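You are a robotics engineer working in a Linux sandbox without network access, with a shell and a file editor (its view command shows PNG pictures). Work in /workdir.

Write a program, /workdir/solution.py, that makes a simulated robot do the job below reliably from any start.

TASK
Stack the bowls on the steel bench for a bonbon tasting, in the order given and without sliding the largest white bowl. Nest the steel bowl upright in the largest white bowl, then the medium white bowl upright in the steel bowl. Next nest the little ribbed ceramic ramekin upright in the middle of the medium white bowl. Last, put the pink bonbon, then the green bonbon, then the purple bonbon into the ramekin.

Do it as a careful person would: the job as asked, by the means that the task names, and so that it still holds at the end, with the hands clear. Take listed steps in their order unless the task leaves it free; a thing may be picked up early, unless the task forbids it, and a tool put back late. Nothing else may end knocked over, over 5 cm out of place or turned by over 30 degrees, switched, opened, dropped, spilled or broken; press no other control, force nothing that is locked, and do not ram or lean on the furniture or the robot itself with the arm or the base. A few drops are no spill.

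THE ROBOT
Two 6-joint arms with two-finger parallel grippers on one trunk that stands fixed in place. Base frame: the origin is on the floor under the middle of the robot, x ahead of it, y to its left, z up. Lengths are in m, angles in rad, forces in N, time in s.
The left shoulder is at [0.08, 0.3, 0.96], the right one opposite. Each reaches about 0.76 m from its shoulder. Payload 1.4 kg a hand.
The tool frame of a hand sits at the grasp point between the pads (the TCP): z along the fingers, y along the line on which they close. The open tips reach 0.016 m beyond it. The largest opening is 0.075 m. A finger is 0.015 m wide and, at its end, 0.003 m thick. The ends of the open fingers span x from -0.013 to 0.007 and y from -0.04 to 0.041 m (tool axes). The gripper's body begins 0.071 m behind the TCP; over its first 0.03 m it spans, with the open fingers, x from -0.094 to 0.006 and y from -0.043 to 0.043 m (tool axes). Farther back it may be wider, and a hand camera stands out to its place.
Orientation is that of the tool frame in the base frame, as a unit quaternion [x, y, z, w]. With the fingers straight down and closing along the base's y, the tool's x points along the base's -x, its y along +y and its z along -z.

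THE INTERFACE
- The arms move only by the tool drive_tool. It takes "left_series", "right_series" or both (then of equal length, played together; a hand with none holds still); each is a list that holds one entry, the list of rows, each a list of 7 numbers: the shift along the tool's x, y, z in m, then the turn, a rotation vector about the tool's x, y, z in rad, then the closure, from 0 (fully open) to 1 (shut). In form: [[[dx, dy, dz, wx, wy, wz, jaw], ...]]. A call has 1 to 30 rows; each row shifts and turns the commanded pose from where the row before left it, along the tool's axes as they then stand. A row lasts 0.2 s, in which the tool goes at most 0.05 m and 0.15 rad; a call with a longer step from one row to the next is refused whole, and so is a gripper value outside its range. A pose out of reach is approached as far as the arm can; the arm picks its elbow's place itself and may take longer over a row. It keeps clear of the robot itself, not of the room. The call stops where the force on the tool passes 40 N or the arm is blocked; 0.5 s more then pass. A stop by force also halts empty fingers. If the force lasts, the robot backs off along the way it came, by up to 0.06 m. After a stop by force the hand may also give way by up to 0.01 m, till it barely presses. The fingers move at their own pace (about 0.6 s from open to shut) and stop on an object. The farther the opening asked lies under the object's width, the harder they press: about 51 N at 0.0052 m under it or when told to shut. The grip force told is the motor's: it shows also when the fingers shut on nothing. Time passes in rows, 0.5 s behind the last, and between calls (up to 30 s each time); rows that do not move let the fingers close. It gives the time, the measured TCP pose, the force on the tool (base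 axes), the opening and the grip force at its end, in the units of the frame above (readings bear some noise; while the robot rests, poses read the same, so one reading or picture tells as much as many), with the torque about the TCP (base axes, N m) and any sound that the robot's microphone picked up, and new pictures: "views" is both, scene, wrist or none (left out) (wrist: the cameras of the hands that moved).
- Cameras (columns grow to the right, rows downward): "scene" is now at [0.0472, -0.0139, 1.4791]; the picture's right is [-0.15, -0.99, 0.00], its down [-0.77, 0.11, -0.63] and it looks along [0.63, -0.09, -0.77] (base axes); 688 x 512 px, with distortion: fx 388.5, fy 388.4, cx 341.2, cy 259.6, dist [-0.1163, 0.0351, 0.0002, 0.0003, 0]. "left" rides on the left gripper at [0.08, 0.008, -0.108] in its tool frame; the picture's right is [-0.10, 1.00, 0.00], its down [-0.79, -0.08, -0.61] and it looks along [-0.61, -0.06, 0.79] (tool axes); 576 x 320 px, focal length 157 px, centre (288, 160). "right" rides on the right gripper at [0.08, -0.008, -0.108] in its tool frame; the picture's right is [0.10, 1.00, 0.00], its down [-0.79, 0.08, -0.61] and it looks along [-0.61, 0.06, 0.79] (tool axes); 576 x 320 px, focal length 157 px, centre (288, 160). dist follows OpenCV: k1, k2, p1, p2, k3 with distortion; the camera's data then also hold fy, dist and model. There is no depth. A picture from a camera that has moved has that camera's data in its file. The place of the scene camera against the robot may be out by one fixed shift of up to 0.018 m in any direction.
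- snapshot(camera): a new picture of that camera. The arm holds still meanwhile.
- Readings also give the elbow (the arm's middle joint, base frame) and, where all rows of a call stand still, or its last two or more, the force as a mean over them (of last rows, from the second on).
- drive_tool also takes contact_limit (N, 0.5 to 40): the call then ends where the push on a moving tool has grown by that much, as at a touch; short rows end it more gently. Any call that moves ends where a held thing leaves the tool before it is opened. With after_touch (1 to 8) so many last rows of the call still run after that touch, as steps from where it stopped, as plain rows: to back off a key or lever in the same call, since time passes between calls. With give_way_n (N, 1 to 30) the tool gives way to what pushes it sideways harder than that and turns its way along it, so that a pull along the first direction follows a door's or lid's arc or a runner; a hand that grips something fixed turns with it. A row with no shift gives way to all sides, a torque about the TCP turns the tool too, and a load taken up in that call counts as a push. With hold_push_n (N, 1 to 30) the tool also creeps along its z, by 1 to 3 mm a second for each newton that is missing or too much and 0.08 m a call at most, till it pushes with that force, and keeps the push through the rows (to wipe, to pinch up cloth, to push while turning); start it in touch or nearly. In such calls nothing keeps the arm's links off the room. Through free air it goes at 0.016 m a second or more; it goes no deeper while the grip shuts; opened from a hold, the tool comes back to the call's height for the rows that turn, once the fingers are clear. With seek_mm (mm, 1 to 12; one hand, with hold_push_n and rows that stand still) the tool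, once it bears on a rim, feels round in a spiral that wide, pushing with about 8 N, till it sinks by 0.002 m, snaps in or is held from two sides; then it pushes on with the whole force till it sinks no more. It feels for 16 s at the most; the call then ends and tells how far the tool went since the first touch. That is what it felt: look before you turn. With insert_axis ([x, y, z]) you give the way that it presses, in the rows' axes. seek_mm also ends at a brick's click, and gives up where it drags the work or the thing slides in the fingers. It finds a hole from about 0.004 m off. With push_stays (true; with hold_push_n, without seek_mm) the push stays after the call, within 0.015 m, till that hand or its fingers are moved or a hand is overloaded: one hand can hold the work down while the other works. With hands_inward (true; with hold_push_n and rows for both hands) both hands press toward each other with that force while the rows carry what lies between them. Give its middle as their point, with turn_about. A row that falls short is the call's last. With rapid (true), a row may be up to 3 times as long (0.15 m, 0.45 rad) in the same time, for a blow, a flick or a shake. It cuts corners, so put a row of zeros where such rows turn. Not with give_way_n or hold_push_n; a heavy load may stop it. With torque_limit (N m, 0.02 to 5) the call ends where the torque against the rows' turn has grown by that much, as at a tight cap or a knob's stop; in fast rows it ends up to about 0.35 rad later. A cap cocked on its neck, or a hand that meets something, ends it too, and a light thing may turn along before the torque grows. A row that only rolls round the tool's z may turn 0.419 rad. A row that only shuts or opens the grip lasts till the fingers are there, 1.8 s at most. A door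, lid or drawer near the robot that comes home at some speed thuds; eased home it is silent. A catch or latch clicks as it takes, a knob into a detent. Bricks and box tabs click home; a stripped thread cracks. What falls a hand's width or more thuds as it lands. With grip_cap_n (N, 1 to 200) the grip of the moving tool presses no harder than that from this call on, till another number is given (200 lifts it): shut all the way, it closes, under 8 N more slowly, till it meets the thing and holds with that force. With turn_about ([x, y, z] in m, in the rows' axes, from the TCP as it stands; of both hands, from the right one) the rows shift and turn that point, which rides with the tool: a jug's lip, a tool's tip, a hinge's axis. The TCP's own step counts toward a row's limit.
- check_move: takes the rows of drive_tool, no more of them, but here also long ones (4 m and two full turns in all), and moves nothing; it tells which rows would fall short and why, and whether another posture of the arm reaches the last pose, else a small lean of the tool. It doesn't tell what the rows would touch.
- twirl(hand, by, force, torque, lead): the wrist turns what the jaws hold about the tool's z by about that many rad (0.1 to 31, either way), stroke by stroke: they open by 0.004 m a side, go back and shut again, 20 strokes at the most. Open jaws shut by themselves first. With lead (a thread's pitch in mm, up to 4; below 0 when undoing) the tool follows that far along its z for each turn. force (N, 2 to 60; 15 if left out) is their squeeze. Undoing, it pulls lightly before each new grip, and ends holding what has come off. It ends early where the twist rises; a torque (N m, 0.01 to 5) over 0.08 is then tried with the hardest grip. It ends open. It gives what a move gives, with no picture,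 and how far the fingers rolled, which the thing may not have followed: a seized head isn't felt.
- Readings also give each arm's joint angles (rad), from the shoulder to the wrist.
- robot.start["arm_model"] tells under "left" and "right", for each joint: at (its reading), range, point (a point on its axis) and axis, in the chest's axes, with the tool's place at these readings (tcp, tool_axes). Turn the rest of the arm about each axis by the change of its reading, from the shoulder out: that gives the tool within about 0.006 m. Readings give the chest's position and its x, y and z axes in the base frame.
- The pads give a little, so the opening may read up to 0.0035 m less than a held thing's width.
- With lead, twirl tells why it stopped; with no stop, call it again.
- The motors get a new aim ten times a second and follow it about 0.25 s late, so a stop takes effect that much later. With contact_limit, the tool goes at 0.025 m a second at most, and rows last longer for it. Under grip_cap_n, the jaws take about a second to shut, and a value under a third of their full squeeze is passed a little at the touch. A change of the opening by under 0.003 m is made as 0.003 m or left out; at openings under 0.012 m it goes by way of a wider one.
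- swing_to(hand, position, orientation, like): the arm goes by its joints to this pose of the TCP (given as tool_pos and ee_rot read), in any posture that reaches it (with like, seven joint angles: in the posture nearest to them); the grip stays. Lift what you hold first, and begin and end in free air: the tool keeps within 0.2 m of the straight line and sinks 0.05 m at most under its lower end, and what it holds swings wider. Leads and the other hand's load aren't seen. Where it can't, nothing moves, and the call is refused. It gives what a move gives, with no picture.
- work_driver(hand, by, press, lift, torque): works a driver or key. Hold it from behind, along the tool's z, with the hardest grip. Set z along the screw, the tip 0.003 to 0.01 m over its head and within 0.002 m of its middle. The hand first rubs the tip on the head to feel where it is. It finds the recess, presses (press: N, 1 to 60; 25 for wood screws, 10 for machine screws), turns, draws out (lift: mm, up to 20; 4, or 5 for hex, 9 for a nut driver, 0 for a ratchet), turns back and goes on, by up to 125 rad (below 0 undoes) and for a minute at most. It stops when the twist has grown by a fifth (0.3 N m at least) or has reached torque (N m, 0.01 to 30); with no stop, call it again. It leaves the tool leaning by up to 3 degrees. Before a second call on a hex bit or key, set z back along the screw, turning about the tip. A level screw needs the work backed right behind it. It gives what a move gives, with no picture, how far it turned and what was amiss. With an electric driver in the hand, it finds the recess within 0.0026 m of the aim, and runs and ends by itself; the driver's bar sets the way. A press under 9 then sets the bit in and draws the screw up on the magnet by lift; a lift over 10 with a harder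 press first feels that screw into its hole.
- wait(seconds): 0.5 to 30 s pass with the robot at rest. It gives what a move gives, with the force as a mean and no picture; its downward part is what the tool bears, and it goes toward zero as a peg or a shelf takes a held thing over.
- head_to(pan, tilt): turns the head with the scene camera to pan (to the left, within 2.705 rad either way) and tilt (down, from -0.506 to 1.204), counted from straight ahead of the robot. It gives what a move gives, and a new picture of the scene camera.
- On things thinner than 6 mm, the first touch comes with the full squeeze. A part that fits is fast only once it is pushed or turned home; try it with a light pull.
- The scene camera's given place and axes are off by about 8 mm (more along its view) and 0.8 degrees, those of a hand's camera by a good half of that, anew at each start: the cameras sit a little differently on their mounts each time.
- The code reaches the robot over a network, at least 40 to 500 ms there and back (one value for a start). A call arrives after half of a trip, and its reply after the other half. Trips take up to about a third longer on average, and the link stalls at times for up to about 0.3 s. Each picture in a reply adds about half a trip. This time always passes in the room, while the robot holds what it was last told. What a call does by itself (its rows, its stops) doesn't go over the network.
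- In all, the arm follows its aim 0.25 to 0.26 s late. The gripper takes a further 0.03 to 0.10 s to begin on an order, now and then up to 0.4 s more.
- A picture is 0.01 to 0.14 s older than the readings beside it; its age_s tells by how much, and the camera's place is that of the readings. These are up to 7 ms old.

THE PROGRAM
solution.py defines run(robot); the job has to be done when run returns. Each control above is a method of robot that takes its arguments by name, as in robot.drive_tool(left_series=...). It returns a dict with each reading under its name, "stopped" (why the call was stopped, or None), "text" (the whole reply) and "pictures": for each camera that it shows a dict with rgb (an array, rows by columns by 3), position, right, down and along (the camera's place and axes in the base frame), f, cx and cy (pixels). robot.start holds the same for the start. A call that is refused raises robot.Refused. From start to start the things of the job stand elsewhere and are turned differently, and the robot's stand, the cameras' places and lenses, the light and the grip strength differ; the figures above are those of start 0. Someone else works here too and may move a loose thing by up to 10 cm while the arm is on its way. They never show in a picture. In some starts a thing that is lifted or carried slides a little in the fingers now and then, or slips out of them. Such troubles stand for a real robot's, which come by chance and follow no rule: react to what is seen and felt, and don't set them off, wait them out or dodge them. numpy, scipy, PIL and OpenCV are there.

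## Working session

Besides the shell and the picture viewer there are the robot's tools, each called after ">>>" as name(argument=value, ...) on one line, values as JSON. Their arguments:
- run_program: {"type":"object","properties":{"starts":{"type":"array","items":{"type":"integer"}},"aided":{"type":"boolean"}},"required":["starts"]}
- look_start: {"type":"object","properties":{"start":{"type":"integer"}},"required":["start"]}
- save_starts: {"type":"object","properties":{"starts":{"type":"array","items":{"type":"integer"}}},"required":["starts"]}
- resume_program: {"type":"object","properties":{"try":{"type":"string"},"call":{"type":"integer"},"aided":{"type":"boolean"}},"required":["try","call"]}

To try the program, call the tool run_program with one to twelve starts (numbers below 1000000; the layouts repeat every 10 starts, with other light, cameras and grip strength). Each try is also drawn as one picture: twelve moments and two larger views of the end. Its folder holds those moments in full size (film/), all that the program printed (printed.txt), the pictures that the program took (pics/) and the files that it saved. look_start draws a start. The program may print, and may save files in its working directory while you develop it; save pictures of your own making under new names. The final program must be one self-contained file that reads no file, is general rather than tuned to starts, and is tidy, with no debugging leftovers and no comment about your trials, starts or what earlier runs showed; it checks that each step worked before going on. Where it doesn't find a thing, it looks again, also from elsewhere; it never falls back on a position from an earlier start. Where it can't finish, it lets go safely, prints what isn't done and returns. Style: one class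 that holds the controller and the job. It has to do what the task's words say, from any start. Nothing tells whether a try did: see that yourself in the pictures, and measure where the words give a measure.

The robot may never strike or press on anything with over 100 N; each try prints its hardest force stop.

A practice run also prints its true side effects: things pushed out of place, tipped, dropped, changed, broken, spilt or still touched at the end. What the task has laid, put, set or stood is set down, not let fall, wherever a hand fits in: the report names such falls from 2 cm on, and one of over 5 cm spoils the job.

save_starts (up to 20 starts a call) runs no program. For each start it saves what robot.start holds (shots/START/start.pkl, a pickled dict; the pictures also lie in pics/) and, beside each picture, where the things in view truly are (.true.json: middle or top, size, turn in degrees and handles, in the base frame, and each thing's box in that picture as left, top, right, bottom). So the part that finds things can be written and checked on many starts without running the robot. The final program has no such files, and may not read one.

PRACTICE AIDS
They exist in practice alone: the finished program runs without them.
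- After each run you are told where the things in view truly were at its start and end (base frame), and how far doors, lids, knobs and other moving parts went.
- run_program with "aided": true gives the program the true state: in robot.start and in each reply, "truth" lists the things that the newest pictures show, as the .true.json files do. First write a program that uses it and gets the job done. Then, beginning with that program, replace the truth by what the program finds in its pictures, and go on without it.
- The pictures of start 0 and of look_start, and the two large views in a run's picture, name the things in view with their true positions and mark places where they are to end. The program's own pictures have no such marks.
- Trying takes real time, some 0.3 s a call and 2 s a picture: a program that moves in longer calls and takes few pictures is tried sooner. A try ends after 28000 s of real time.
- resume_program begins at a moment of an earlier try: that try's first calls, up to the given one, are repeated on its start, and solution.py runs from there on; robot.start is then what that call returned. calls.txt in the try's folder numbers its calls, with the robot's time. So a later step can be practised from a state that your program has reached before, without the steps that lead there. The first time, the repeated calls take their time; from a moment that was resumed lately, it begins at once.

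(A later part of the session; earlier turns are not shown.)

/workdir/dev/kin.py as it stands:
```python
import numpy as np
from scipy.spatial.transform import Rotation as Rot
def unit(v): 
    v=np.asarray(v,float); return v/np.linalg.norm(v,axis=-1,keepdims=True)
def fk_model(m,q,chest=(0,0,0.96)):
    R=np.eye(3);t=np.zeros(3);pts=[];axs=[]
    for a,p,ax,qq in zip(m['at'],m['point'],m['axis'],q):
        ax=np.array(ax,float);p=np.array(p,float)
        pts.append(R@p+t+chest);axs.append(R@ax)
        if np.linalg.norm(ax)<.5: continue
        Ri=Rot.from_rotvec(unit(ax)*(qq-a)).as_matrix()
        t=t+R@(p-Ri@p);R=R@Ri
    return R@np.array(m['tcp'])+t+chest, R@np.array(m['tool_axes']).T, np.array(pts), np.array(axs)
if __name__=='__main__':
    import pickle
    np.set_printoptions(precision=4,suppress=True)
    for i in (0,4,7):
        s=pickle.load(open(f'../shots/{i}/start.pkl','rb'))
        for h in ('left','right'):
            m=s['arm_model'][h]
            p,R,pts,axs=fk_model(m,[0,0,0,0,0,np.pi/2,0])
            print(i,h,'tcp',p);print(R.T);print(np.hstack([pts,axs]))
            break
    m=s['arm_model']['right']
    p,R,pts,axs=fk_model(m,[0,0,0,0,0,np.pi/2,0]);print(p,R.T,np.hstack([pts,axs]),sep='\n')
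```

>>> run_program(starts=[3], aided=true)

```text
start 3: the program ran to its end; ended at 161 s after 136 calls; force stops 0; side effects: none; picture: runs/003_start3/film.png
truly, at the start (base frame, m): mixing bowl middle [0.675, -0.392, 0.938], turned 83.0 degrees; mixing bowl middle [0.584, -0.062, 0.943], turned 102.0 degrees; weighing bowl middle [0.64, 0.16, 0.935], turned 0.0 degrees; ramekin middle [0.587, 0.397, 0.923], turned -20.0 degrees; heart bonbon middle [0.601, -0.262, 0.907], turned 163.0 degrees; pointed bonbon middle [0.599, 0.286, 0.912], turned 10.0 degrees; domed bonbon middle [0.518, 0.139, 0.909], turned 81.0 degrees; round bonbon middle [0.6, 0.48, 0.91], turned 0.0 degrees; domed bonbon middle [0.829, 0.385, 0.913], turned -100.0 degrees
truly, at the end (base frame, m): mixing bowl middle [0.675, -0.392, 0.938], turned 83.0 degrees; mixing bowl middle [0.584, -0.062, 0.943], turned 102.0 degrees; weighing bowl middle [0.64, 0.16, 0.935], turned 0.0 degrees; ramekin middle [0.587, 0.397, 0.923], turned -20.0 degrees; heart bonbon middle [0.601, -0.262, 0.907], turned 163.0 degrees; pointed bonbon middle [0.599, 0.286, 0.912], turned 10.0 degrees; domed bonbon middle [0.518, 0.139, 0.909], turned 81.0 degrees; round bonbon middle [0.6, 0.48, 0.91], turned 0.0 degrees
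 3.5 -1.4  8.1] [-6.5, 0.2, -3.7] []
s1_0 right 133.2 None err [-0.0221 -0.0494  0.0109] [ 3.6 -1.4  8.2] [-6.8, -2.3, -3.8] []
s2_1 right 134.0 None err [-0.023  -0.0498  0.0141] [ 3.6 -1.8  8.3] [-7.0, -1.5, -3.4] []
s2_2 right 134.8 None err [-0.023  -0.0496  0.0134] [ 3.6 -1.7  8.3] [-8.9, -2.0, -6.1] []
s2_3 right 135.6 None err [-0.0234 -0.0499  0.0139] [ 3.6 -1.7  8.3] [-11.9, -2.6, -7.0] []
s2_4 right 136.4 None err [-0.0232 -0.0499  0.0133] [ 3.6 -1.8  8.3] [-8.2, -1.6, -5.5] []
s2_3 right 137.2 None err [-0.0231 -0.0496  0.0165] [ 3.6 -1.8  8.3] [-0.4, -0.2, 0.8] []
s2_2 right 138.0 None err [-0.0227 -0.0495  0.0079] [ 3.4 -0.6  8.3] [4.2, 0.7, 3.4] []
s2_1 right 138.8 None err [-0.021  -0.0495  0.0035] [ 3.4 -0.3  8.4] [9.6, 1.3, 5.9] []
s2_0 right 139.6 None err [-0.0202 -0.0488  0.0034] [ 3.4 -0.1  8.4] [5.0, 0.0, 2.1] []
s2_-1 right 140.4 None err [-0.0202 -0.0487  0.0012] [ 3.3 -0.   8.2] [7.8, 1.6, 3.5] []
s2_-2 right 141.2 None err [-0.0207 -0.0487  0.0016] [ 3.4 -0.1  8.4] [7.8, 0.4, 3.1] []
s2_0 right 142.1 None err [-0.0215 -0.0492  0.0032] [ 3.4 -0.5  8.2] [-2.6, 0.1, -3.8] []
r0 right 142.9 None err [-0.0215 -0.0504  0.0034] [ 3.3 -0.1  8.4] [12.1, 2.1, 6.2] []
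r1 right 143.9 None err [-0.0238 -0.0455  0.0154] [ 3.5 -2.1  8.3] [-5.0, -1.9, -3.1] []
r2 right 144.9 None err [-0.0238 -0.0543  0.0148] [ 3.7 -1.4  7.9] [6.2, 0.4, 5.4] []
r3 right 145.9 None err [-0.0281 -0.0439  0.013 ] [ 2.8 -1.2  8.7] [-9.9, -1.8, -5.6] []
r4 right 146.9 None err [-0.0213 -0.0503  0.0072] [ 3.4 -0.8  8.3] [8.7, 2.4, 4.8] []
r5 right 148.0 None err [-0.0263 -0.0452  0.0154] [ 3.7 -2.9  8.3] [-8.2, -0.5, -5.8] ['right hand out of reach, approached as far as the arm can']
r6 right 148.9 None err [-0.0244 -0.0487  0.0021] [ 3.1 -0.3  8.7] [11.0, 1.6, 7.4] []
r7 right 149.9 None err [-0.0253 -0.0414  0.008 ] [ 3.3 -1.4  8.5] [-11.6, -0.6, -5.8] []
r8 right 150.7 None err [-0.0263 -0.0455  0.0142] [ 3.7 -2.3  8.6] [-0.5, -0.8, -0.4] []
r9 right 151.5 None err [-0.0253 -0.0432  0.0173] [ 4.  -2.6  8.2] [-13.3, -2.0, -8.0] []
r10 right 152.6 None err [-0.027  -0.047   0.0025] [ 3.2 -0.   8.6] [11.5, 2.6, 4.0] []
r11 right 153.6 None err [-0.0219 -0.0478  0.0045] [ 3.4 -0.4  8.3] [6.3, 2.0, 3.1] []
r12 right 154.8 None err [-0.0235 -0.0423  0.0144] [ 3.6 -2.5  8.3] [-12.1, -1.3, -7.9] []
r13 right 155.8 None err [-0.0279 -0.0496  0.0072] [ 3.3 -0.8  8.6] [10.8, 2.2, 7.8] []
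park right 160.6 None err [ 0.0453 -0.0922 -0.0278] [ 3.4 -1.8  8.8] [-2.9, 7.4, -5.7] []
```

```bash
cd /workdir; ls runs/003_start3; grep -v " s[012]_\| r[0-9]" runs/003_start3/printed.txt | cut -c1-150; python3 -c "
import pickle
log=pickle.load(open('runs/003_start3/log.pkl','rb'))
for tag,h,c,r in log:
    for k in r:
        if 'reach' in k: print(tag,h,r[k])
print(log[4][3]['text'])
print(log[4][3]['truth'])
" | cut -c1-900
```

```text
calls.txt
film
film.png
log.pkl
pics
printed.txt
solution.py
park left 2.4 None err [0.002  0.0029 0.0005] [0.5 0.  0.7] [2.1, 1.7, 3.1] []
park right 3.6 None err [-0.0003  0.0005  0.0061] [-1.2 -0.4  0.4] [1.2, 1.5, 1.0] []
v0 left 7.8 None err [-0.0015  0.0024  0.0011] [-0.2 -0.1  0.2] [2.3, 0.9, 3.1] []
v1 left 9.1 None err [-0.0045  0.003   0.0018] [-0.2  0.4  0.1] [-7.0, 1.3, -5.3] []
v2 left 10.6 None err [-0.0029  0.0026  0.0059] [-0.1 -0.5  0.3] [5.2, -1.4, 4.6] []
v3 left 12.0 None err [-0.0041  0.0036  0.0016] [0.1 0.2 0.2] [-10.5, 4.1, -5.9] []
v4 left 13.6 None err [-0.0002 -0.0028 -0.0051] [ 0.2  0.8 -0.1] [9.6, -1.7, 3.8] []
v5 left 15.1 None err [-0.0002 -0.0027 -0.0075] [ 0.   0.9 -0.3] [-2.0, 0.4, -0.5] []
v6 left 16.7 None err [-0.0004 -0.002   0.0002] [-0.3 -0.1 -0.2] [-10.5, -0.9, -6.1] []
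v7 left 19.4 None err [ 0.0026  0.0022 -0.0076] [0.3 0.7 0.2] [1.1, 1.0, -1.3] []
v8 left 21.0 None err [ 0.0017 -0.0022 -0.0039] [ 0.2  0.5 -0.1] [9.6, -0.6, 5.4] []
via left 23.7 None err [-0.0007  0.0011 -0.0037] [-15.5   3.4  22.6] [3.4, 0.0, 0.6] ['left hand out of reach, approached as far as the arm can']
v9 left 24.7 None err [ 0.0053 -0.0171  0.0089] [-16.2   1.6  21.9] [-0.3, 0.2, -0.1] []
v10 left 26.4 None err [-0.021   0.0597  0.0051] [-45.   13.9  72.5] [3.8, -1.7, 0.0] ['left hand out of reach, approached as far as the arm can']
via left 27.4 None err [-0.0225  0.0572  0.004 ] [-3.5 -0.2 -8.3] [4.2, -0.8, 1.3] ['left hand out of reach, approached as far as the arm can']
v11 left 29.6 None err [ 0.0068  0.0699 -0.0138] [-3.6  0.5 -7.6] [-1.1, -1.4, -2.4] []
v12 left 31.3 None err [ 0.0098  0.0634 -0.0059] [-3.3 -0.6 -8.5] [6.0, 1.8, 0.9] []
v13 left 33.3 None err [-0.0191  0.0668  0.0035] [-3.9 -0.4 -8.1] [-0.7, 0.2, -0.6] []
v14 left 35.2 None err [-0.0092  0.0711 -0.0012] [-3.9 -0.8 -8.2] [-4.7, -0.5, -4.7] []
base left 37.3 None err [-0.0262  0.052   0.0108] [-3.4 -0.6 -8.1] [-10.4, 3.1, -6.9] []
s0_1 left 38.1 None err [-0.0244  0.051   0.0121] [-3.4 -1.  -8.2] [-9.8, 3.5, -6.0] []
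s0_2 left 38.9 None err [-0.0245  0.0503  0.0134] [-3.5 -1.2 -8.2] [-6.0, 1.1, -3.3] []
s0_3 left 39.7 None err [-0.025   0.0499  0.0139] [-3.6 -1.4 -8.2] [-4.9, 1.0, -3.1] []
s0_4 left 40.5 None err [-0.0254  0.0495  0.0131] [-3.5 -1.3 -8.2] [-7.9, 1.7, -3.3] []
s0_3 left 41.3 None err [-0.0226  0.0498  0.0125] [-3.5 -1.2 -8.1] [4.7, -1.1, 3.8] []
s0_2 left 42.1 None err [-0.0209  0.05    0.0061] [-3.4 -0.5 -8.1] [7.9, -0.2, 3.0] []
s0_1 left 43.0 None err [-0.0213  0.052   0.0033] [-3.4 -0.1 -7.9] [10.9, -2.8, 6.5] []
s0_0 left 44.0 None err [-0.022   0.0508  0.0036] [-3.5 -0.1 -8.3] [11.3, -2.6, 6.5] []
s0_-1 left 44.9 None err [-0.0214  0.0512  0.0039] [-3.4 -0.1 -8.1] [6.4, -0.7, 3.9] []
s0_-2 left 45.6 None err [-0.0209  0.052   0.003 ] [-3.4 -0.1 -8.1] [5.5, -0.1, 2.7] []
s0_0 left 46.5 None err [-0.0243  0.0512  0.0136] [-3.6 -1.5 -8.2] [-7.1, 1.1, -4.2] []
s1_1 left 47.3 None err [-0.0236  0.0502  0.013 ] [-3.7 -1.5 -8.1] [1.6, -1.0, 1.1] []
s1_2 left 48.1 None err [-0.0233  0.0481  0.013 ] [-3.7 -1.4 -8.2] [3.8, -0.9, 2.7] []
s1_3 left 49.0 None err [-0.0226  0.0487  0.013 ] [-3.8 -1.3 -8. ] [0.9, -1.1, 0.9] []
s1_4 left 49.8 None err [-0.0218  0.0484  0.0131] [-3.9 -1.4 -7.9] [-0.1, 0.3, 0.5] []
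s1_3 left 50.6 None err [-0.0224  0.0493  0.0131] [-3.8 -1.4 -8.1] [3.3, -1.1, 1.6] []
s1_2 left 51.4 None err [-0.0225  0.0517  0.0129] [-3.9 -1.5 -8.1] [-3.2, 0.5, -1.6] []
s1_1 left 52.2 None err [-0.0232  0.0516  0.0128] [-3.8 -1.4 -8.4] [-0.3, 0.4, 0.8] []
s1_0 left 53.0 None err [-0.0239  0.0516  0.0127] [-3.7 -1.4 -8.2] [-4.9, 2.1, -4.0] []
s1_-1 left 53.8 None err [-0.0246  0.0519  0.0127] [-3.7 -1.3 -8.3] [-1.8, 1.1, -0.5] []
s1_-2 left 54.6 None err [-0.0254  0.0517  0.0127] [-3.7 -1.4 -8.2] [-4.6, 1.6, -2.2] []
s1_0 left 55.4 None err [-0.0246  0.0479  0.0126] [-3.8 -1.2 -8.2] [-6.1, 0.0, -3.9] []
s2_1 left 56.2 None err [-0.0249  0.048   0.0132] [-3.8 -1.2 -8.2] [-10.3, 1.0, -6.2] []
s2_2 left 57.0 None err [-0.025   0.0482  0.0124] [-3.8 -1.3 -8.2] [-9.7, 1.7, -7.5] []
s2_3 left 57.8 None err [-0.0255  0.0497  0.0127] [-3.8 -1.3 -8.1] [-10.6, 2.4, -6.7] []
s2_4 left 58.6 None err [-0.026   0.0497  0.014 ] [-3.8 -1.5 -8.1] [-6.5, 1.9, -4.9] []
s2_3 left 59.4 None err [-0.0259  0.0498  0.0168] [-3.8 -1.5 -8.1] [-1.6, -1.0, 0.6] []
s2_2 left 60.2 None err [-0.0257  0.0496  0.0139] [-3.7 -1.1 -8.1] [1.9, -1.6, 3.0] []
s2_1 left 61.1 None err [-0.0246  0.0494  0.0112] [-3.8 -0.8 -8. ] [4.5, -0.5, 3.7] []
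s2_0 left 61.9 None err [-0.024   0.0488  0.0097] [-3.8 -0.6 -8.1] [3.0, -0.3, 3.2] []
s2_-1 left 62.7 None err [-0.0236  0.0493  0.0055] [-3.7 -0.2 -8.1] [5.8, -0.8, 2.0] []
s2_-2 left 63.5 None err [-0.0231  0.049   0.0037] [-3.7 -0.1 -8. ] [7.8, -0.9, 4.7] []
s2_0 left 64.3 None err [-0.0236  0.0493  0.0024] [-3.6 -0.2 -8. ] [-2.1, 0.0, -2.5] []
r0 left 65.1 None err [-0.0281  0.0508  0.0193] [-4.3 -1.7 -7.7] [-4.4, 1.9, -1.8] []
r1 left 66.1 None err [-0.0241  0.0491  0.0124] [-3.1 -1.4 -8.1] [-12.7, 2.1, -6.8] []
r2 left 67.2 None err [-0.0287  0.0493  0.0044] [-3.4  0.5 -8.3] [-0.8, 0.5, -0.2] []
r3 left 68.3 None err [-0.0225  0.0471  0.0126] [-4.1 -1.8 -8. ] [5.5, -1.7, 3.4] []
r4 left 69.5 None err [-0.0253  0.0497  0.0044] [-3.5  0.3 -7.8] [2.5, -0.9, 2.9] []
r5 left 70.7 None err [-0.0245  0.048   0.0005] [-3.4  0.2 -8.3] [1.8, -0.5, -1.7] []
r6 left 71.7 None err [-0.0208  0.0491  0.0037] [-3.8 -0.5 -8.1] [-6.8, 0.2, -6.0] []
r7 left 73.0 None err [-0.0224  0.0512  0.0031] [-3.5 -0.1 -7.5] [11.2, -2.5, 4.3] []
r8 left 74.0 None err [-0.0195  0.0508 -0.0007] [-3.6 -0.3 -8.7] [1.7, -0.7, -1.4] []
r9 left 75.0 None err [-0.0233  0.0538  0.0048] [-3.3 -0.2 -7.7] [5.3, -1.1, 2.6] []
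r10 left 75.8 None err [-0.0237  0.0508  0.0059] [-3.7 -0.3 -7.8] [4.8, -0.7, 3.8] []
r11 left 76.8 None err [-0.0181  0.0469 -0.0018] [-3.9  0.2 -8.2] [4.9, -1.8, 1.1] []
r12 left 77.7 None err [-0.0212  0.0472  0.0118] [-3.9 -1.3 -8. ] [-10.1, 0.7, -7.4] []
r13 left 78.9 None err [-0.024   0.049   0.0168] [-3.6 -1.5 -8. ] [-0.1, -0.7, 2.2] []
park left 83.5 None err [ 0.0446  0.0937 -0.0251] [-3.4 -1.5 -8.3] [0.0, -2.9, -2.4] []
v0 right 86.4 None err [-0.0026 -0.0013  0.0024] [ 0.2 -0.4 -0.8] [-8.1, -0.6, -8.2] []
v1 right 87.7 None err [-0.0018 -0.0012  0.003 ] [ 0.4 -0.2 -0.8] [-7.6, -1.1, -4.7] []
v2 right 89.1 None err [-0.0039 -0.0019  0.0013] [ 0.3  0.1 -0.2] [6.2, 1.5, 4.7] []
v3 right 90.6 None err [-0.0022 -0.0011  0.0044] [ 0.3 -0.2 -0.4] [-11.0, -3.9, -6.5] []
v4 right 92.0 None err [ 0.0001  0.0045 -0.003 ] [-0.2  0.9  0.4] [4.5, 0.6, 1.5] []
v5 right 93.5 None err [-0.0001  0.0025 -0.0074] [-0.1  0.9  0.2] [0.3, 0.8, -0.7] []
v6 right 95.0 None err [0.0009 0.0027 0.007 ] [ 0.6 -1.3  0.3] [-5.3, 1.5, -2.9] []
v7 right 97.7 None err [ 0.0006 -0.0032 -0.0109] [-0.8  2.  -0.3] [11.6, 1.4, 7.0] []
v8 right 99.3 None err [ 0.0008  0.0007 -0.0066] [-0.4  1.1  0.2] [8.5, 1.4, 5.3] []
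via right 102.0 None err [ 0.0196  0.0022 -0.003 ] [ 16.7  -0.3 -22.1] [0.9, -0.7, -4.2] ['right hand out of reach, approached as far as the arm can']
v9 right 103.0 None err [ 0.0033  0.0194 -0.0025] [ 14.8   4.2 -22.3] [9.8, 1.2, 7.0] []
v10 right 104.5 None err [-0.0069 -0.0543  0.0263] [ 49.9  10.4 -69.4] [-3.6, -2.4, -3.4] ['right hand out of reach, approached as far as the arm can'
via right 105.5 None err [ 0.0002 -0.0503 -0.0036] [ 3.8 -3.   9. ] [3.9, 0.7, -2.8] ['right hand out of reach, approached as far as the arm can']
v11 right 107.8 None err [ 0.0116 -0.0703 -0.0028] [ 3.1 -1.7  8.4] [5.8, -1.0, 5.1] []
v12 right 109.4 None err [ 0.0123 -0.0617 -0.0079] [ 3.3 -0.6  8.8] [6.4, -2.1, 1.0] []
v13 right 111.5 None err [-0.0178 -0.0681  0.0013] [ 3.7 -0.5  8.2] [-3.5, -1.5, -2.0] []
v14 right 113.3 None err [-0.0064 -0.0705 -0.0002] [ 4.  -1.4  8.6] [-6.3, 1.1, -6.7] []
base right 115.4 None err [-0.0237 -0.0502  0.0123] [ 3.4 -1.3  8.3] [-11.0, -2.4, -6.6] []
s0_1 right 116.2 None err [-0.0233 -0.0496  0.0146] [ 3.4 -1.7  8.4] [-9.9, -2.5, -7.2] []
s0_2 right 117.0 None err [-0.023  -0.0486  0.0142] [ 3.5 -1.8  8.3] [-9.2, -2.1, -7.2] []
s0_3 right 117.8 None err [-0.0233 -0.0481  0.0146] [ 3.5 -2.   8.3] [-6.7, -2.6, -5.8] []
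s0_4 right 118.7 None err [-0.0239 -0.0474  0.0142] [ 3.5 -1.8  8.3] [-6.2, -1.2, -6.0] []
s0_3 right 119.5 None err [-0.0215 -0.0473  0.0104] [ 3.4 -1.2  8.3] [4.3, 1.2, 3.2] []
s0_2 right 120.3 None err [-0.021  -0.0481  0.    ] [3.2 0.2 8.3] [9.2, 1.6, 4.5] []
s0_1 right 121.1 None err [-0.0208 -0.0484  0.0028] [ 3.2 -0.1  8.3] [11.6, 1.8, 5.8] []
s0_0 right 121.9 None err [-0.0207 -0.0491  0.0022] [ 3.3 -0.1  8.3] [9.5, 0.6, 4.5] []
s0_-1 right 122.7 None err [-0.0206 -0.0496  0.0029] [ 3.2 -0.2  8.3] [7.3, 0.3, 4.3] []
s0_-2 right 123.5 None err [-0.0208 -0.0504  0.003 ] [ 3.3 -0.1  8.3] [7.1, 1.6, 3.6] []
s0_0 right 124.3 None err [-0.0242 -0.0498  0.0153] [ 3.5 -1.8  8.3] [-7.3, -1.4, -4.9] []
s1_1 right 125.1 None err [-0.0246 -0.0499  0.0146] [ 3.5 -1.7  8.3] [-4.5, -1.7, -1.6] []
s1_2 right 125.9 None err [-0.0247 -0.0499  0.0133] [ 3.5 -1.6  8.4] [-11.6, -2.8, -7.9] []
s1_3 right 126.7 None err [-0.0248 -0.0503  0.0133] [ 3.5 -1.7  8.5] [-11.3, -3.6, -6.4] []
s1_4 right 127.5 None err [-0.0246 -0.0498  0.014 ] [ 3.5 -1.7  8.7] [-7.0, -3.2, -4.7] []
s1_3 right 128.3 None err [-0.0239 -0.0487  0.0139] [ 3.5 -1.7  8.4] [-3.8, -0.7, -1.6] []
s1_2 right 129.1 None err [-0.0236 -0.0467  0.0142] [ 3.5 -1.7  8.4] [4.6, 2.3, 3.1] []
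s1_1 right 129.9 None err [-0.0235 -0.0468  0.0114] [ 3.6 -1.3  8.2] [5.0, 1.2, 4.4] []
s1_0 right 130.8 None err [-0.023  -0.0462  0.0109] [ 3.6 -1.3  8.1] [-0.4, 0.8, -0.2] []
s1_-1 right 131.6 None err [-0.0221 -0.0462  0.0111] [ 3.6 -1.4  8.1] [1.2, 2.4, -0.1] []
s1_-2 right 132.4 None err [-0.0213 -0.0467  0.0107] [ 3.5 -1.4  8.1] [-6.5, 0.2, -3.7] []
s1_0 right 133.2 None err [-0.0221 -0.0494  0.0109] [ 3.6 -1.4  8.2] [-6.8, -2.3, -3.8] []
s2_1 right 134.0 None err [-0.023  -0.0498  0.0141] [ 3.6 -1.8  8.3] [-7.0, -1.5, -3.4] []
s2_2 right 134.8 None err [-0.023  -0.0496  0.0134] [ 3.6 -1.7  8.3] [-8.9, -2.0, -6.1] []
s2_3 right 135.6 None err [-0.0234 -0.0499  0.0139] [ 3.6 -1.7  8.3] [-11.9, -2.6, -7.0] []
s2_4 right 136.4 None err [-0.0232 -0.0499  0.0133] [ 3.6 -1.8  8.3] [-8.2, -1.6, -5.5] []
s2_3 right 137.2 None err [-0.0231 -0.0496  0.0165] [ 3.6 -1.8  8.3] [-0.4, -0.2, 0.8] []
s2_2 right 138.0 None err [-0.0227 -0.0495  0.0079] [ 3.4 -0.6  8.3] [4.2, 0.7, 3.4] []
s2_1 right 138.8 None err [-0.021  -0.0495  0.0035] [ 3.4 -0.3  8.4] [9.6, 1.3, 5.9] []
s2_0 right 139.6 None err [-0.0202 -0.0488  0.0034] [ 3.4 -0.1  8.4] [5.0, 0.0, 2.1] []
s2_-1 right 140.4 None err [-0.0202 -0.0487  0.0012] [ 3.3 -0.   8.2] [7.8, 1.6, 3.5] []
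s2_-2 right 141.2 None err [-0.0207 -0.0487  0.0016] [ 3.4 -0.1  8.4] [7.8, 0.4, 3.1] []
s2_0 right 142.1 None err [-0.0215 -0.0492  0.0032] [ 3.4 -0.5  8.2] [-2.6, 0.1, -3.8] []
r0 right 142.9 None err [-0.0215 -0.0504  0.0034] [ 3.3 -0.1  8.4] [12.1, 2.1, 6.2] []
r1 right 143.9 None err [-0.0238 -0.0455  0.0154] [ 3.5 -2.1  8.3] [-5.0, -1.9, -3.1] []
r2 right 144.9 None err [-0.0238 -0.0543  0.0148] [ 3.7 -1.4  7.9] [6.2, 0.4, 5.4] []
r3 right 145.9 None err [-0.0281 -0.0439  0.013 ] [ 2.8 -1.2  8.7] [-9.9, -1.8, -5.6] []
r4 right 146.9 None err [-0.0213 -0.0503  0.0072] [ 3.4 -0.8  8.3] [8.7, 2.4, 4.8] []
r5 right 148.0 None err [-0.0263 -0.0452  0.0154] [ 3.7 -2.9  8.3] [-8.2, -0.5, -5.8] ['right hand out of reach, approached as far as the arm can']
r6 right 148.9 None err [-0.0244 -0.0487  0.0021] [ 3.1 -0.3  8.7] [11.0, 1.6, 7.4] []
r7 right 149.9 None err [-0.0253 -0.0414  0.008 ] [ 3.3 -1.4  8.5] [-11.6, -0.6, -5.8] []
r8 right 150.7 None err [-0.0263 -0.0455  0.0142] [ 3.7 -2.3  8.6] [-0.5, -0.8, -0.4] []
r9 right 151.5 None err [-0.0253 -0.0432  0.0173] [ 4.  -2.6  8.2] [-13.3, -2.0, -8.0] []
r10 right 152.6 None err [-0.027  -0.047   0.0025] [ 3.2 -0.   8.6] [11.5, 2.6, 4.0] []
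r11 right 153.6 None err [-0.0219 -0.0478  0.0045] [ 3.4 -0.4  8.3] [6.3, 2.0, 3.1] []
r12 right 154.8 None err [-0.0235 -0.0423  0.0144] [ 3.6 -2.5  8.3] [-12.1, -1.3, -7.9] []
r13 right 155.8 None err [-0.0279 -0.0496  0.0072] [ 3.3 -0.8  8.6] [10.8, 2.2, 7.8] []
park right 160.6 None err [ 0.0453 -0.0922 -0.0278] [ 3.4 -1.8  8.8] [-2.9, 7.4, -5.7] []
via left row 10 (row 10: the arm can't take that pose from this posture; short by 0.002 m and 0.07 rad)
v10 left row 4 (row 4: joint 4 at its end (1 is at the shoulder); short by 0.005 m and 0.052 rad)
via left row 2 (row 2: the arm can't take that pose from this posture; short by 0.002 m and 0.14 rad)
via right row 10 (row 10: the arm can't take that pose from this posture; short by 0.002 m and 0.07 rad)
v10 right row 4 (row 4: the arm can't take that pose from this posture; short by 0.004 m and 0.035 rad)
via right row 2 (row 2: joint 4 at its end (1 is at the shoulder); short by 0.002 m and 0.14 rad)
r5 right row 2 (row 2: the arm can't take that pose from this posture; short by 0.004 m and 0.0 rad)
time: 7.8
left_tool_pos: [0.4485, 0.3024, 1.1211]
left_ee_rot: [-0.002, 0.966, -0.001, 0.26]
left_ft_force: [2.3, 0.9, 3.1]
left_ft_torque: [0.01, 0.07, 0.05]
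left_opening: 0.075
left_gripper_force: 0.0
left_joint angles: [-0.009, 0.286, 0.0, 0.948, 1.382, 1.566, -0.003]
left_elbow: [0.1549, 0.3009, 1.213]
right_tool_pos: [0.2495, -0.5497, 1.1055]
right_ee_rot: [0.365, 0.892, -0.105, 0.246]
right_ft_force: [-0.2, 1.5, 0.9]
right_ft_torque: [-0.04, 0.07, 0.04]
right_opening: 0.075
right_gripper_force: 0.0
right_joint angles: [-0.942, -0.07, 0.0, 1.424, 1.251, 1.494, -0.145]
right_elbow: [0.061, -0.3011, 1.2231]
left joints allow a turn about the tool's z of: [2.094, -2.094]
chest position: [-0.0002, 0.0001, 0.96]
chest axes: [[1.0, 0.0, 0.0], [0.0, 1.0, 0.0], [0.0, 0.0, 1.0]]
head pan, tilt: [0.0, 0.749]
[{'name': 'mixing bowl', 'centre': [0.675, -0.392, 0.938], 'size': [0.17, 0.166, 0.076], 'yaw': 83.0, 'tilt': 0, 'foot_top_z': [0.9, 0.976]}, {'name': 'mixing bowl', 'centre': [0.584, -0.062, 0.943], 'size': [0.2, 0.195, 0.086], 'yaw': 102.0, 'tilt': 0, 'foot_top_z': [0.9, 0.986]}, {'name': 'weighing bowl', 'centre': [0.64, 0.16, 0.935], 'size': [0.15, 0.146, 0.071], 'yaw': 0.0, 'tilt': 0, 'foot_top_z': [0.9, 0.971]}, {'name': 'ramekin', 'centre': [0.587, 0.397, 0.923], 'size': [0.09, 0.088, 0.046], 'yaw': -20.0, 'tilt': 0, 'foot_top_z': [0.9, 0.946]}, {'name': 'heart bonbon', 'centre': [0.601, -0.262, 0.907], 'size': [0.032, 0.029, 0.015], 'yaw': 163.0, 'tilt': 0, 'foot_top_z': [0.9, 0.915]}, {'name': 'pointed bonbon', 'centre': [0.599, 0.286, 0.912], 'size': [0.031, 0.031, 0.024], 'yaw': 10.0, 'tilt': 0, 'foot_top_z': [0.9, 0.924]}, {'name': 'domed bonbon', 'centre': [0.518, 0.139, 0.9
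```

```bash
cd /workdir/dev && cat >> kin.py <<'EOF'

L1=0.264;L2=np.hypot(.06,.2451);EO=np.arctan2(.06,.2451);L3=.074;TIP=np.array([.044,0,.1663])
LIM=np.array([[-2.58,3.02],[-1.536,2.059],[.035,3.054],[-1.536,1.536],[.035,3.107],[-2.059,2.059]])
def ik(h,p,R):
    s=1 if h=='left' else -1
    p=np.asarray(p,float)
    W=p-R@TIP-np.array([.06,.3*s,.96])
    psi=np.arctan2(W[...,1],W[...,0]);c,sn=np.cos(psi)[...,None],np.sin(psi)[...,None]
    M0=c*R[...,0,:]+sn*R[...,1,:];M1=-sn*R[...,0,:]+c*R[...,1,:];M2=R[...,2,:]
    b=np.arcsin(np.clip(-M1[...,2],-1,1));a=np.arctan2(M0[...,2],M2[...,2]);a=np.where(a<-1,a+2*np.pi,a);cc=np.arctan2(M1[...,0],M1[...,1])
    r=np.hypot(W[...,0],W[...,1])-L3*np.sin(a)-.02;z=W[...,2]-L3*np.cos(a)
    ce=(r*r+z*z-L1*L1-L2*L2)/(2*L1*L2)
    e=np.arccos(np.clip(ce,-1,1));e=np.where(ce>1,-(ce-1)*5,e)
    q2=np.arctan2(r,z)-np.arctan2(L2*np.sin(e),L1+L2*np.cos(e));q4=e+EO
    return np.stack([-s*psi,q2,q4,a-q2-q4,np.pi/2-s*b,-s*cc],-1)
def fk(h,q):
    s=1 if h=='left' else -1
    Rz=Rot.from_euler('z',-s*q[0]).as_matrix();a=q[1]+q[2]+q[3];f=q[1]+q[2]-EO
    r=.02+L1*np.sin(q[1])+L2*np.sin(f)+L3*np.sin(a);z=L1*np.cos(q[1])+L2*np.cos(f)+L3*np.cos(a)
    R=Rz@Rot.from_euler('YXZ',[a,-s*(q[4]-np.pi/2),-s*q[5]]).as_matrix()
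    return np.array([.06,.3*s,.96])+Rz@[r,0,z]+R@TIP,R
EOF
cat > an1.py <<'EOF'
import pickle,numpy as np
from kin import *
np.set_printoptions(precision=1,suppress=True,linewidth=200)
log=pickle.load(open('../runs/003_start3/log.pkl','rb'))
for H in ('left','right'):
    E=[(tag,c,r) for tag,h,c,r in log if h==H]
    err=[np.abs(fk(H,np.delete(r[H+'_joint angles'],2))[0]-r[H+'_tool_pos']).max() for t,c,r in E];print('fk err',max(err))
    i0=[e[0] for e in E].index('v11')
    Rm=Rot.from_matrix([Rot.from_quat(r[H+'_ee_rot']).as_matrix()@c[1].T for t,c,r in E[i0:]]).mean().as_matrix()
    tm=np.mean([np.array(r[H+'_tool_pos'])-Rm@c[0] for t,c,r in E[i0:]],0)
    prev=None
    for i,(t,c,r) in enumerate(E):
        if 10<=i<i0 or (H=='right' and i>45): continue
        p,R=(Rm@c[0]+tm,Rm@c[1]) if i>=i0 else c
        qc=ik(H,p,R);q=ik(H,r[H+'_tool_pos'],Rot.from_quat(r[H+'_ee_rot']).as_matrix());q=np.delete(r[H+'_joint angles'],2)
        if prev is not None: print(t.ljust(6),'dcmd',' '.join(f'{x:5.0f}' for x in 1e3*(qc-prev[0])),'| dq',' '.join(f'{x:5.0f}' for x in 1e3*(q-prev[1])),'| err',' '.join(f'{x:4.0f}' for x in 1e3*(q-qc)),'| q4 %.2f'%q[2])
        prev=qc,q
EOF
python3 an1.py
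```

```text
fk err 0.0011114295343028768
v0     dcmd   944   353  -492   133    79   137 | dq   930   338  -480   141    62   123 | err   -9   -7    6   -1   -5   -3 | q4 0.95
v1     dcmd   113   157   -43  -114     0    -0 | dq   114   156   -46   -99    -4     0 | err   -8   -8    3   14   -9   -3 | q4 0.90
v2     dcmd    77    96   -22  -336     0     0 | dq    82    87   -19  -348     9     3 | err   -3  -17    6    2    0   -0 | q4 0.88
v3     dcmd   153   139  -114  -200     0    -0 | dq   152   134   -92  -202    -2     0 | err   -4  -22   28   -0   -2    0 | q4 0.79
v4     dcmd  -178   -64   253  -276     0     0 | dq  -170   -31   218  -267     4     2 | err    4   11   -7    9    2    2 | q4 1.01
v5     dcmd  -165   -19    97  -166     0     0 | dq  -164   -21   108  -171     0    -2 | err    5    9    4    4    2    0 | q4 1.12
v6     dcmd   -51    -0  -315   665    29  -407 | dq   -54   -12  -314   658    22  -405 | err    2   -3    5   -3   -5    2 | q4 0.80
v7     dcmd   163   -19  -108   303   -81  1381 | dq   157    -7   -98   297   -71  1375 | err   -3    9   14   -9    5   -3 | q4 0.70
v8     dcmd   -18  -184   360  -175   -11   683 | dq    -9  -178   333  -159   -11   686 | err    6   15  -12    7    4   -0 | q4 1.04
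v11    dcmd  -323   -31   -30   260  -152 -1969 | dq  -324   -34   -10   253  -145 -1961 | err    5   12    8   -0   11    8 | q4 1.03
v12    dcmd   -47  -369  1070 -1038  -125    54 | dq   -47  -371  1049 -1028  -132    41 | err    5   11  -13   10    4   -6 | q4 2.08
v13    dcmd   472   -85    51    -1    23    21 | dq   462   -95    65    -5    14    27 | err   -5    0    1    6   -5    1 | q4 2.14
v14    dcmd  -218   171  -811   835    24   -78 | dq  -206   165  -802   825    29   -72 | err    7   -5   10   -4   -0    7 | q4 1.34
base   dcmd   225   421  -376  -434    21   199 | dq   215   422  -389  -417    21   187 | err   -3   -5   -3   13   -0   -5 | q4 0.95
s0_1   dcmd    -0    17   -26     9    -0    -0 | dq     0    19   -29     4     0     2 | err   -3   -2   -6    8   -0   -3 | q4 0.92
s0_2   dcmd    -0    17   -27    10    -0    -0 | dq     0    16   -25     7     0    -2 | err   -2   -3   -4    4    0   -5 | q4 0.90
s0_3   dcmd    -0    18   -28    11    -0    -0 | dq     0    12   -23     7     0     0 | err   -2   -9    1    1    1   -4 | q4 0.87
s0_4   dcmd    -0    18   -30    11    -0    -0 | dq     0    16   -22     7     0     0 | err   -1  -11    9   -4    1   -4 | q4 0.85
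s0_3   dcmd     0   -18    30   -11     0     0 | dq     0    -2     7    -4     0     0 | err   -2    5  -14    4    1   -4 | q4 0.86
s0_2   dcmd     0   -18    28   -11     0     0 | dq     0    -5    22    -5     0     0 | err   -2   18  -20    9    0   -5 | q4 0.88
s0_1   dcmd     0   -17    27   -10     0     0 | dq    -4   -18    35   -11    -1     2 | err   -7   17  -12    9   -1   -3 | q4 0.92
s0_0   dcmd     0   -17    26    -9     0     0 | dq     4   -19    32   -12     0     0 | err   -3   14   -6    6   -1   -3 | q4 0.95
s0_-1  dcmd     0   -16    25    -9     0     0 | dq     0   -14    21    -7     0     0 | err   -3   16  -10    8   -2   -3 | q4 0.97
s0_-2  dcmd     0   -16    24    -8     0     0 | dq     0   -14    22    -9     0     0 | err   -4   18  -12    7   -2   -4 | q4 0.99
s0_0   dcmd    -1    32   -49    17    -1    -0 | dq     0     5   -33     6     0     0 | err   -3   -9    4   -4   -1   -3 | q4 0.96
s1_1   dcmd    -7    -1     2     0    -6    -4 | dq    -4     2    -2     0    -2    -2 | err   -0   -6    0   -4    2   -1 | q4 0.96
s1_2   dcmd    -7    -1     2     0    -6    -4 | dq    -1    -2     2     0    -4     0 | err    5   -7    0   -4    4    3 | q4 0.96
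s1_3   dcmd    -7    -1     2     0    -6    -4 | dq    -9     0     0     0    -5    -2 | err    3   -6   -1   -4    4    5 | q4 0.96
s1_4   dcmd    -7    -1     1     0    -6    -4 | dq    -7     2     0     0    -7    -2 | err    3   -4   -3   -5    3    7 | q4 0.96
s1_3   dcmd     7     1    -1    -0     6     4 | dq     4     0     0     0     2     0 | err    0   -4   -1   -4   -1    3 | q4 0.96
s1_2   dcmd     7     1    -2    -0     6     4 | dq     1     0    -2     0     0     0 | err   -6   -5   -2   -4   -6   -1 | q4 0.96
s1_1   dcmd     7     1    -2    -0     6     4 | dq     7     0     2     0     5     2 | err   -5   -6    2   -4   -7   -3 | q4 0.96
s1_0   dcmd     7     1    -2    -0     6     4 | dq     7     0     0     0     7     4 | err   -5   -7    4   -4   -5   -3 | q4 0.96
s1_-1  dcmd     7     1    -2     0     6     4 | dq     7     0     0     0     4     3 | err   -5   -8    6   -4   -7   -4 | q4 0.96
s1_-2  dcmd     7     1    -2     0     6     4 | dq     7     0    -2     0     7     4 | err   -4   -9    6   -4   -5   -4 | q4 0.96
s1_0   dcmd   -13    -2     4    -0   -11    -8 | dq    -5     0     0     0    -4     0 | err    4   -7    2   -4    2    4 | q4 0.96
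s2_1   dcmd    -0     6   -22    16    -0    -0 | dq     0     5   -22    15     0     0 | err    4   -8    2   -5    2    4 | q4 0.93
s2_2   dcmd    -0     6   -22    16    -0    -0 | dq     0     4   -14    11     0     0 | err    5  -10   10  -10    2    4 | q4 0.92
s2_3   dcmd    -0     7   -23    17    -0    -0 | dq    -4     3   -21    17     0     0 | err    1  -13   12  -10    3    5 | q4 0.90
s2_4   dcmd    -0     7   -24    17    -0    -0 | dq     0     6   -23    18     0     0 | err    2  -15   14   -9    3    5 | q4 0.88
s2_3   dcmd     0    -7    24   -17     0     0 | dq     0    -2     2    -2    -2     0 | err    1   -9   -9    6    1    5 | q4 0.88
s2_2   dcmd     0    -7    23   -17     0     0 | dq     0    -2    23   -14     2     0 | err    1   -5   -9    9    2    4 | q4 0.90
s2_1   dcmd     0    -6    22   -16     0     0 | dq     2    -2    24   -17     0     0 | err    2   -1   -7    8    2    4 | q4 0.93
s2_0   dcmd     0    -6    22   -16     0     0 | dq     0     0    17   -14     0     0 | err    2    5  -12   10    2    4 | q4 0.94
s2_-1  dcmd     0    -5    21   -16     0     0 | dq    -2    -1    28   -18     0     0 | err   -0   10   -5    8    1    4 | q4 0.97
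s2_-2  dcmd     0    -5    20   -15     0     0 | dq     2    -4    23   -19     0     0 | err    1   11   -2    4    1    3 | q4 0.99
s2_0   dcmd    -1    10   -41    31    -1    -0 | dq    -2     2   -21    17     0     0 | err    0    2   18  -10    2    4 | q4 0.97
r0     dcmd    55    31    20   -27   108   -24 | dq    49     7     9   -17    99   -20 | err   -6  -22    7   -0   -7    8 | q4 0.98
r1     dcmd  -102    86  -242   187  -194    41 | dq   -92    92  -236   180  -178    28 | err    4  -15   13   -7    9   -5 | q4 0.74
r2     dcmd   109   198  -418   198   180     6 | dq   103   220  -429   218   168     9 | err   -2    7    3   13   -4   -2 | q4 0.32
r3     dcmd   -29  -386   831  -466   -20   -25 | dq   -23  -399   838  -503   -14   -16 | err    4   -6    9  -24    2    7 | q4 1.15
r4     dcmd   -41   275  -664   410  -135   -30 | dq   -42   307  -709   464  -129   -31 | err    3   26  -36   30    8    6 | q4 0.45
r5     dcmd    10  -168   491  -349    36    54 | dq     5  -187   541  -382    24    44 | err   -2    7   14   -3   -4   -4 | q4 0.99
r6     dcmd   -44    18  -199   189     8   -27 | dq   -38    11  -195   180    11   -18 | err    4   -0   18  -11   -1    5 | q4 0.79
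r7     dcmd    43   -60   237  -219   -33    -1 | dq    35   -46   216  -204   -28    -3 | err   -4   14   -3    3    4    3 | q4 1.01
r8     dcmd   -29   -28   -93   197    62    31 | dq   -23   -31   -78   181    52    22 | err    2   11   12  -12   -6   -6 | q4 0.93
r9     dcmd    50   -30   169  -220   -33    50 | dq    44   -26   148  -200   -22    51 | err   -3   15   -8    7    5   -4 | q4 1.08
r10    dcmd    13    -6    74   -63    37   -69 | dq    14    -9    78   -68    33   -61 | err   -2   12   -4    3    1    4 | q4 1.16
r11    dcmd   -59   -22   -44   107    13   -73 | dq   -49   -12   -43   103    12   -68 | err    7   22   -3   -1    1    9 | q4 1.11
r12    dcmd   -16    82  -151    77   -51   -20 | dq   -17    55  -149    73   -45   -21 | err    7   -5   -1   -6    7    7 | q4 0.96
r13    dcmd    44   213  -408   178    26    54 | dq    34   229  -450   204    21    45 | err   -3   11  -43   20    2   -2 | q4 0.51
park   dcmd -1240  -309   427   411    38  -174 | dq -1235  -339   498   374    27  -169 | err    2  -19   28  -17   -9    3 | q4 1.01
fk err 0.0012781035471622904
v0     dcmd   944   353  -492   133    79   137 | dq   938   348  -469   129    77   155 | err   -3  -15   13   -4    0   10 | q4 0.95
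v1     dcmd   113   157   -43  -114     0    -0 | dq   113   165   -58  -105     0     0 | err   -3   -7   -2    5    0   10 | q4 0.90
v2     dcmd    77    96   -22  -336     0     0 | dq    77    86     2  -342    -4    -5 | err   -3  -17   22   -1   -4    5 | q4 0.90
v3     dcmd   153   139  -114  -200     0    -0 | dq   157   143  -128  -199     7     2 | err    1  -13    8   -0    3    7 | q4 0.77
v4     dcmd  -178   -64   253  -276     0     0 | dq  -171   -33   219  -251    -5    -9 | err    8   18  -26   25   -2   -2 | q4 0.99
v5     dcmd  -165   -19    97  -166     0     0 | dq  -170   -26   124  -185     2     0 | err    3   11    1    6    0   -2 | q4 1.11
v6     dcmd   -51    -0  -315   665    29  -407 | dq   -52   -21  -315   647    19  -399 | err    2  -10    1  -12  -10    6 | q4 0.80
v7     dcmd   163   -19  -108   303   -81  1381 | dq   157    21  -127   341   -61  1371 | err   -3   30  -19   26   10   -3 | q4 0.67
v8     dcmd   -18  -184   360  -175   -11   683 | dq   -12  -198   372  -191   -18   683 | err    3   16   -6   10    2   -3 | q4 1.04
v11    dcmd  -319   -30   -29   251  -151 -1970 | dq  -321   -35   -54   250  -148 -1967 | err    1   12  -31    9    5   -0 | q4 0.99
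v12    dcmd   -48  -363  1066 -1040  -126    54 | dq   -40  -361  1085 -1039  -126    49 | err    9   14  -12   10    5   -5 | q4 2.08
v13    dcmd   469   -86    54    -1    24    16 | dq   450   -99    72    -5     9    21 | err  -10    0    6    5   -9   -0 | q4 2.15
v14    dcmd  -216   164  -805   835    26   -75 | dq  -202   162  -808   827    26   -70 | err    3   -2    4   -3   -9    4 | q4 1.34
base   dcmd   225   423  -381  -430    21   197 | dq   219   421  -388  -422    30   192 | err   -3   -4   -3    6    1   -1 | q4 0.95
s0_1   dcmd    -0    17   -26    10    -0    -0 | dq     0    14   -26     4    -2    -2 | err   -3   -7   -3    0   -1   -2 | q4 0.93
s0_2   dcmd    -0    17   -27    10    -0    -0 | dq     0    19   -28    10     0     0 | err   -2   -5   -4   -0   -1   -2 | q4 0.90
s0_3   dcmd    -0    18   -28    11    -0    -0 | dq     0    16   -24     7     0     0 | err   -2   -7    1   -4   -0   -2 | q4 0.87
s0_4   dcmd    -0    18   -30    12    -0    -0 | dq     0    15   -25    11     0     0 | err   -1  -10    5   -4   -0   -2 | q4 0.85
s0_3   dcmd     0   -18    30   -12     0     0 | dq     0     2     5     1     0     0 | err   -2   10  -19    8   -0   -2 | q4 0.85
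s0_2   dcmd     0   -18    28   -11     0     0 | dq     0    -7    37    -5     0     0 | err   -2   21  -11   14   -1   -2 | q4 0.89
s0_1   dcmd     0   -17    27   -10     0     0 | dq     0   -19    25   -12     0     0 | err   -3   19  -13   12   -1   -2 | q4 0.92
s0_0   dcmd     0   -17    26   -10     0     0 | dq     0   -16    27    -9     0     0 | err   -3   20  -12   13   -1   -3 | q4 0.94
s0_-1  dcmd     0   -16    25    -9     0     0 | dq     0   -17    25    -9     0     2 | err   -3   19  -13   13   -2   -1 | q4 0.97
s0_-2  dcmd     0   -16    24    -9     0     0 | dq     0   -16    23    -7     0    -2 | err   -4   19  -14   14   -2   -3 | q4 0.99
s0_0   dcmd    -1    32   -50    18    -1    -0 | dq     0     2   -34     2     0     0 | err   -3  -11    2   -1   -1   -3 | q4 0.96
s1_1   dcmd     7     1    -2     0     6     4 | dq     7     1     0     0     6     4 | err   -3  -11    4   -1   -1   -3 | q4 0.96
s1_2   dcmd     7     1    -2     0     6     4 | dq     6     4    -1     0     3     3 | err   -3   -8    5   -2   -4   -3 | q4 0.95
s1_3   dcmd     7     1    -2     0     6     4 | dq     5     3    -6     0     2     2 | err   -5   -7    1   -2   -7   -5 | q4 0.95
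s1_4   dcmd     7     1    -3     0     6     4 | dq     9     4    -7     2     7     5 | err   -3   -4   -3   -0   -6   -4 | q4 0.94
s1_3   dcmd    -7    -1     3    -0    -6    -4 | dq    -6     2    -1     0    -2    -2 | err   -2   -1   -7    0   -2   -2 | q4 0.94
s1_2   dcmd    -7    -1     2    -0    -6    -4 | dq    -1    -2     0     0    -2     0 | err    4   -1   -9    0    1    2 | q4 0.94
s1_1   dcmd    -7    -1     2    -0    -6    -4 | dq    -7     2     7     2    -3    -1 | err    3    2   -4    3    4    4 | q4 0.95
s1_0   dcmd    -7    -1     2    -0    -6    -4 | dq    -6     0     0    -2    -4    -2 | err    4    3   -6    1    6    6 | q4 0.95
s1_-1  dcmd    -7    -1     2     0    -6    -4 | dq    -7    -2     0     2    -5    -4 | err    4    2   -8    2    6    6 | q4 0.95
s1_-2  dcmd    -7    -1     2     0    -6    -4 | dq    -7     2     0     0    -5    -3 | err    3    4  -10    2    7    7 | q4 0.95
s1_0   dcmd    13     2    -3    -0    11     8 | dq     7     0     0     0     2     2 | err   -3    3   -6    3   -2    1 | q4 0.95
s2_1   dcmd    -0     6   -21    16    -0    -0 | dq     0    -2   -19    14     0    -2 | err   -3   -5   -4    1   -2   -0 | q4 0.93
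s2_2   dcmd    -0     6   -22    16    -0    -0 | dq     0     7   -21    14     0     0 | err   -2   -4   -3   -1   -2   -0 | q4 0.91
s2_3   dcmd    -0     7   -23    17    -0    -0 | dq    -1     5   -21    17     0     0 | err   -3   -6   -1   -1   -1   -0 | q4 0.89
s2_4   dcmd    -0     7   -24    17    -0    -0 | dq     1     5   -21    14     0     0 | err   -2   -8    3   -4   -1    0 | q4 0.87
s2_3   dcmd     0    -7    24   -17     0     0 | dq     0     2    -2     0     0     0 | err   -2    1  -24   13   -1   -0 | q4 0.86
```

```bash
cd /workdir/dev; python3 -c "
import pickle,cv2,numpy as np
log=pickle.load(open('../runs/003_start3/log.pkl','rb'))
ims=[]
for tag,h,c,r in log:
    if h and h in r.get('pictures',{}) and (h,tag) in [('left',t) for t in ('v1','v2','v3','v6','v7','v12','v13')]+[('right',t) for t in ('v1','v2','v3','v6','v12')]:
        im=r['pictures'][h]['rgb'][::-1,::-1,::-1].copy();cv2.putText(im,h+tag,(5,15),0,.5,(0,0,255));ims.append(im[:,:])
cv2.imwrite('/tmp/a.png',np.vstack([np.hstack(ims[i:i+3]) for i in range(0,12,3)]))
"
```

```text
(no output)
```

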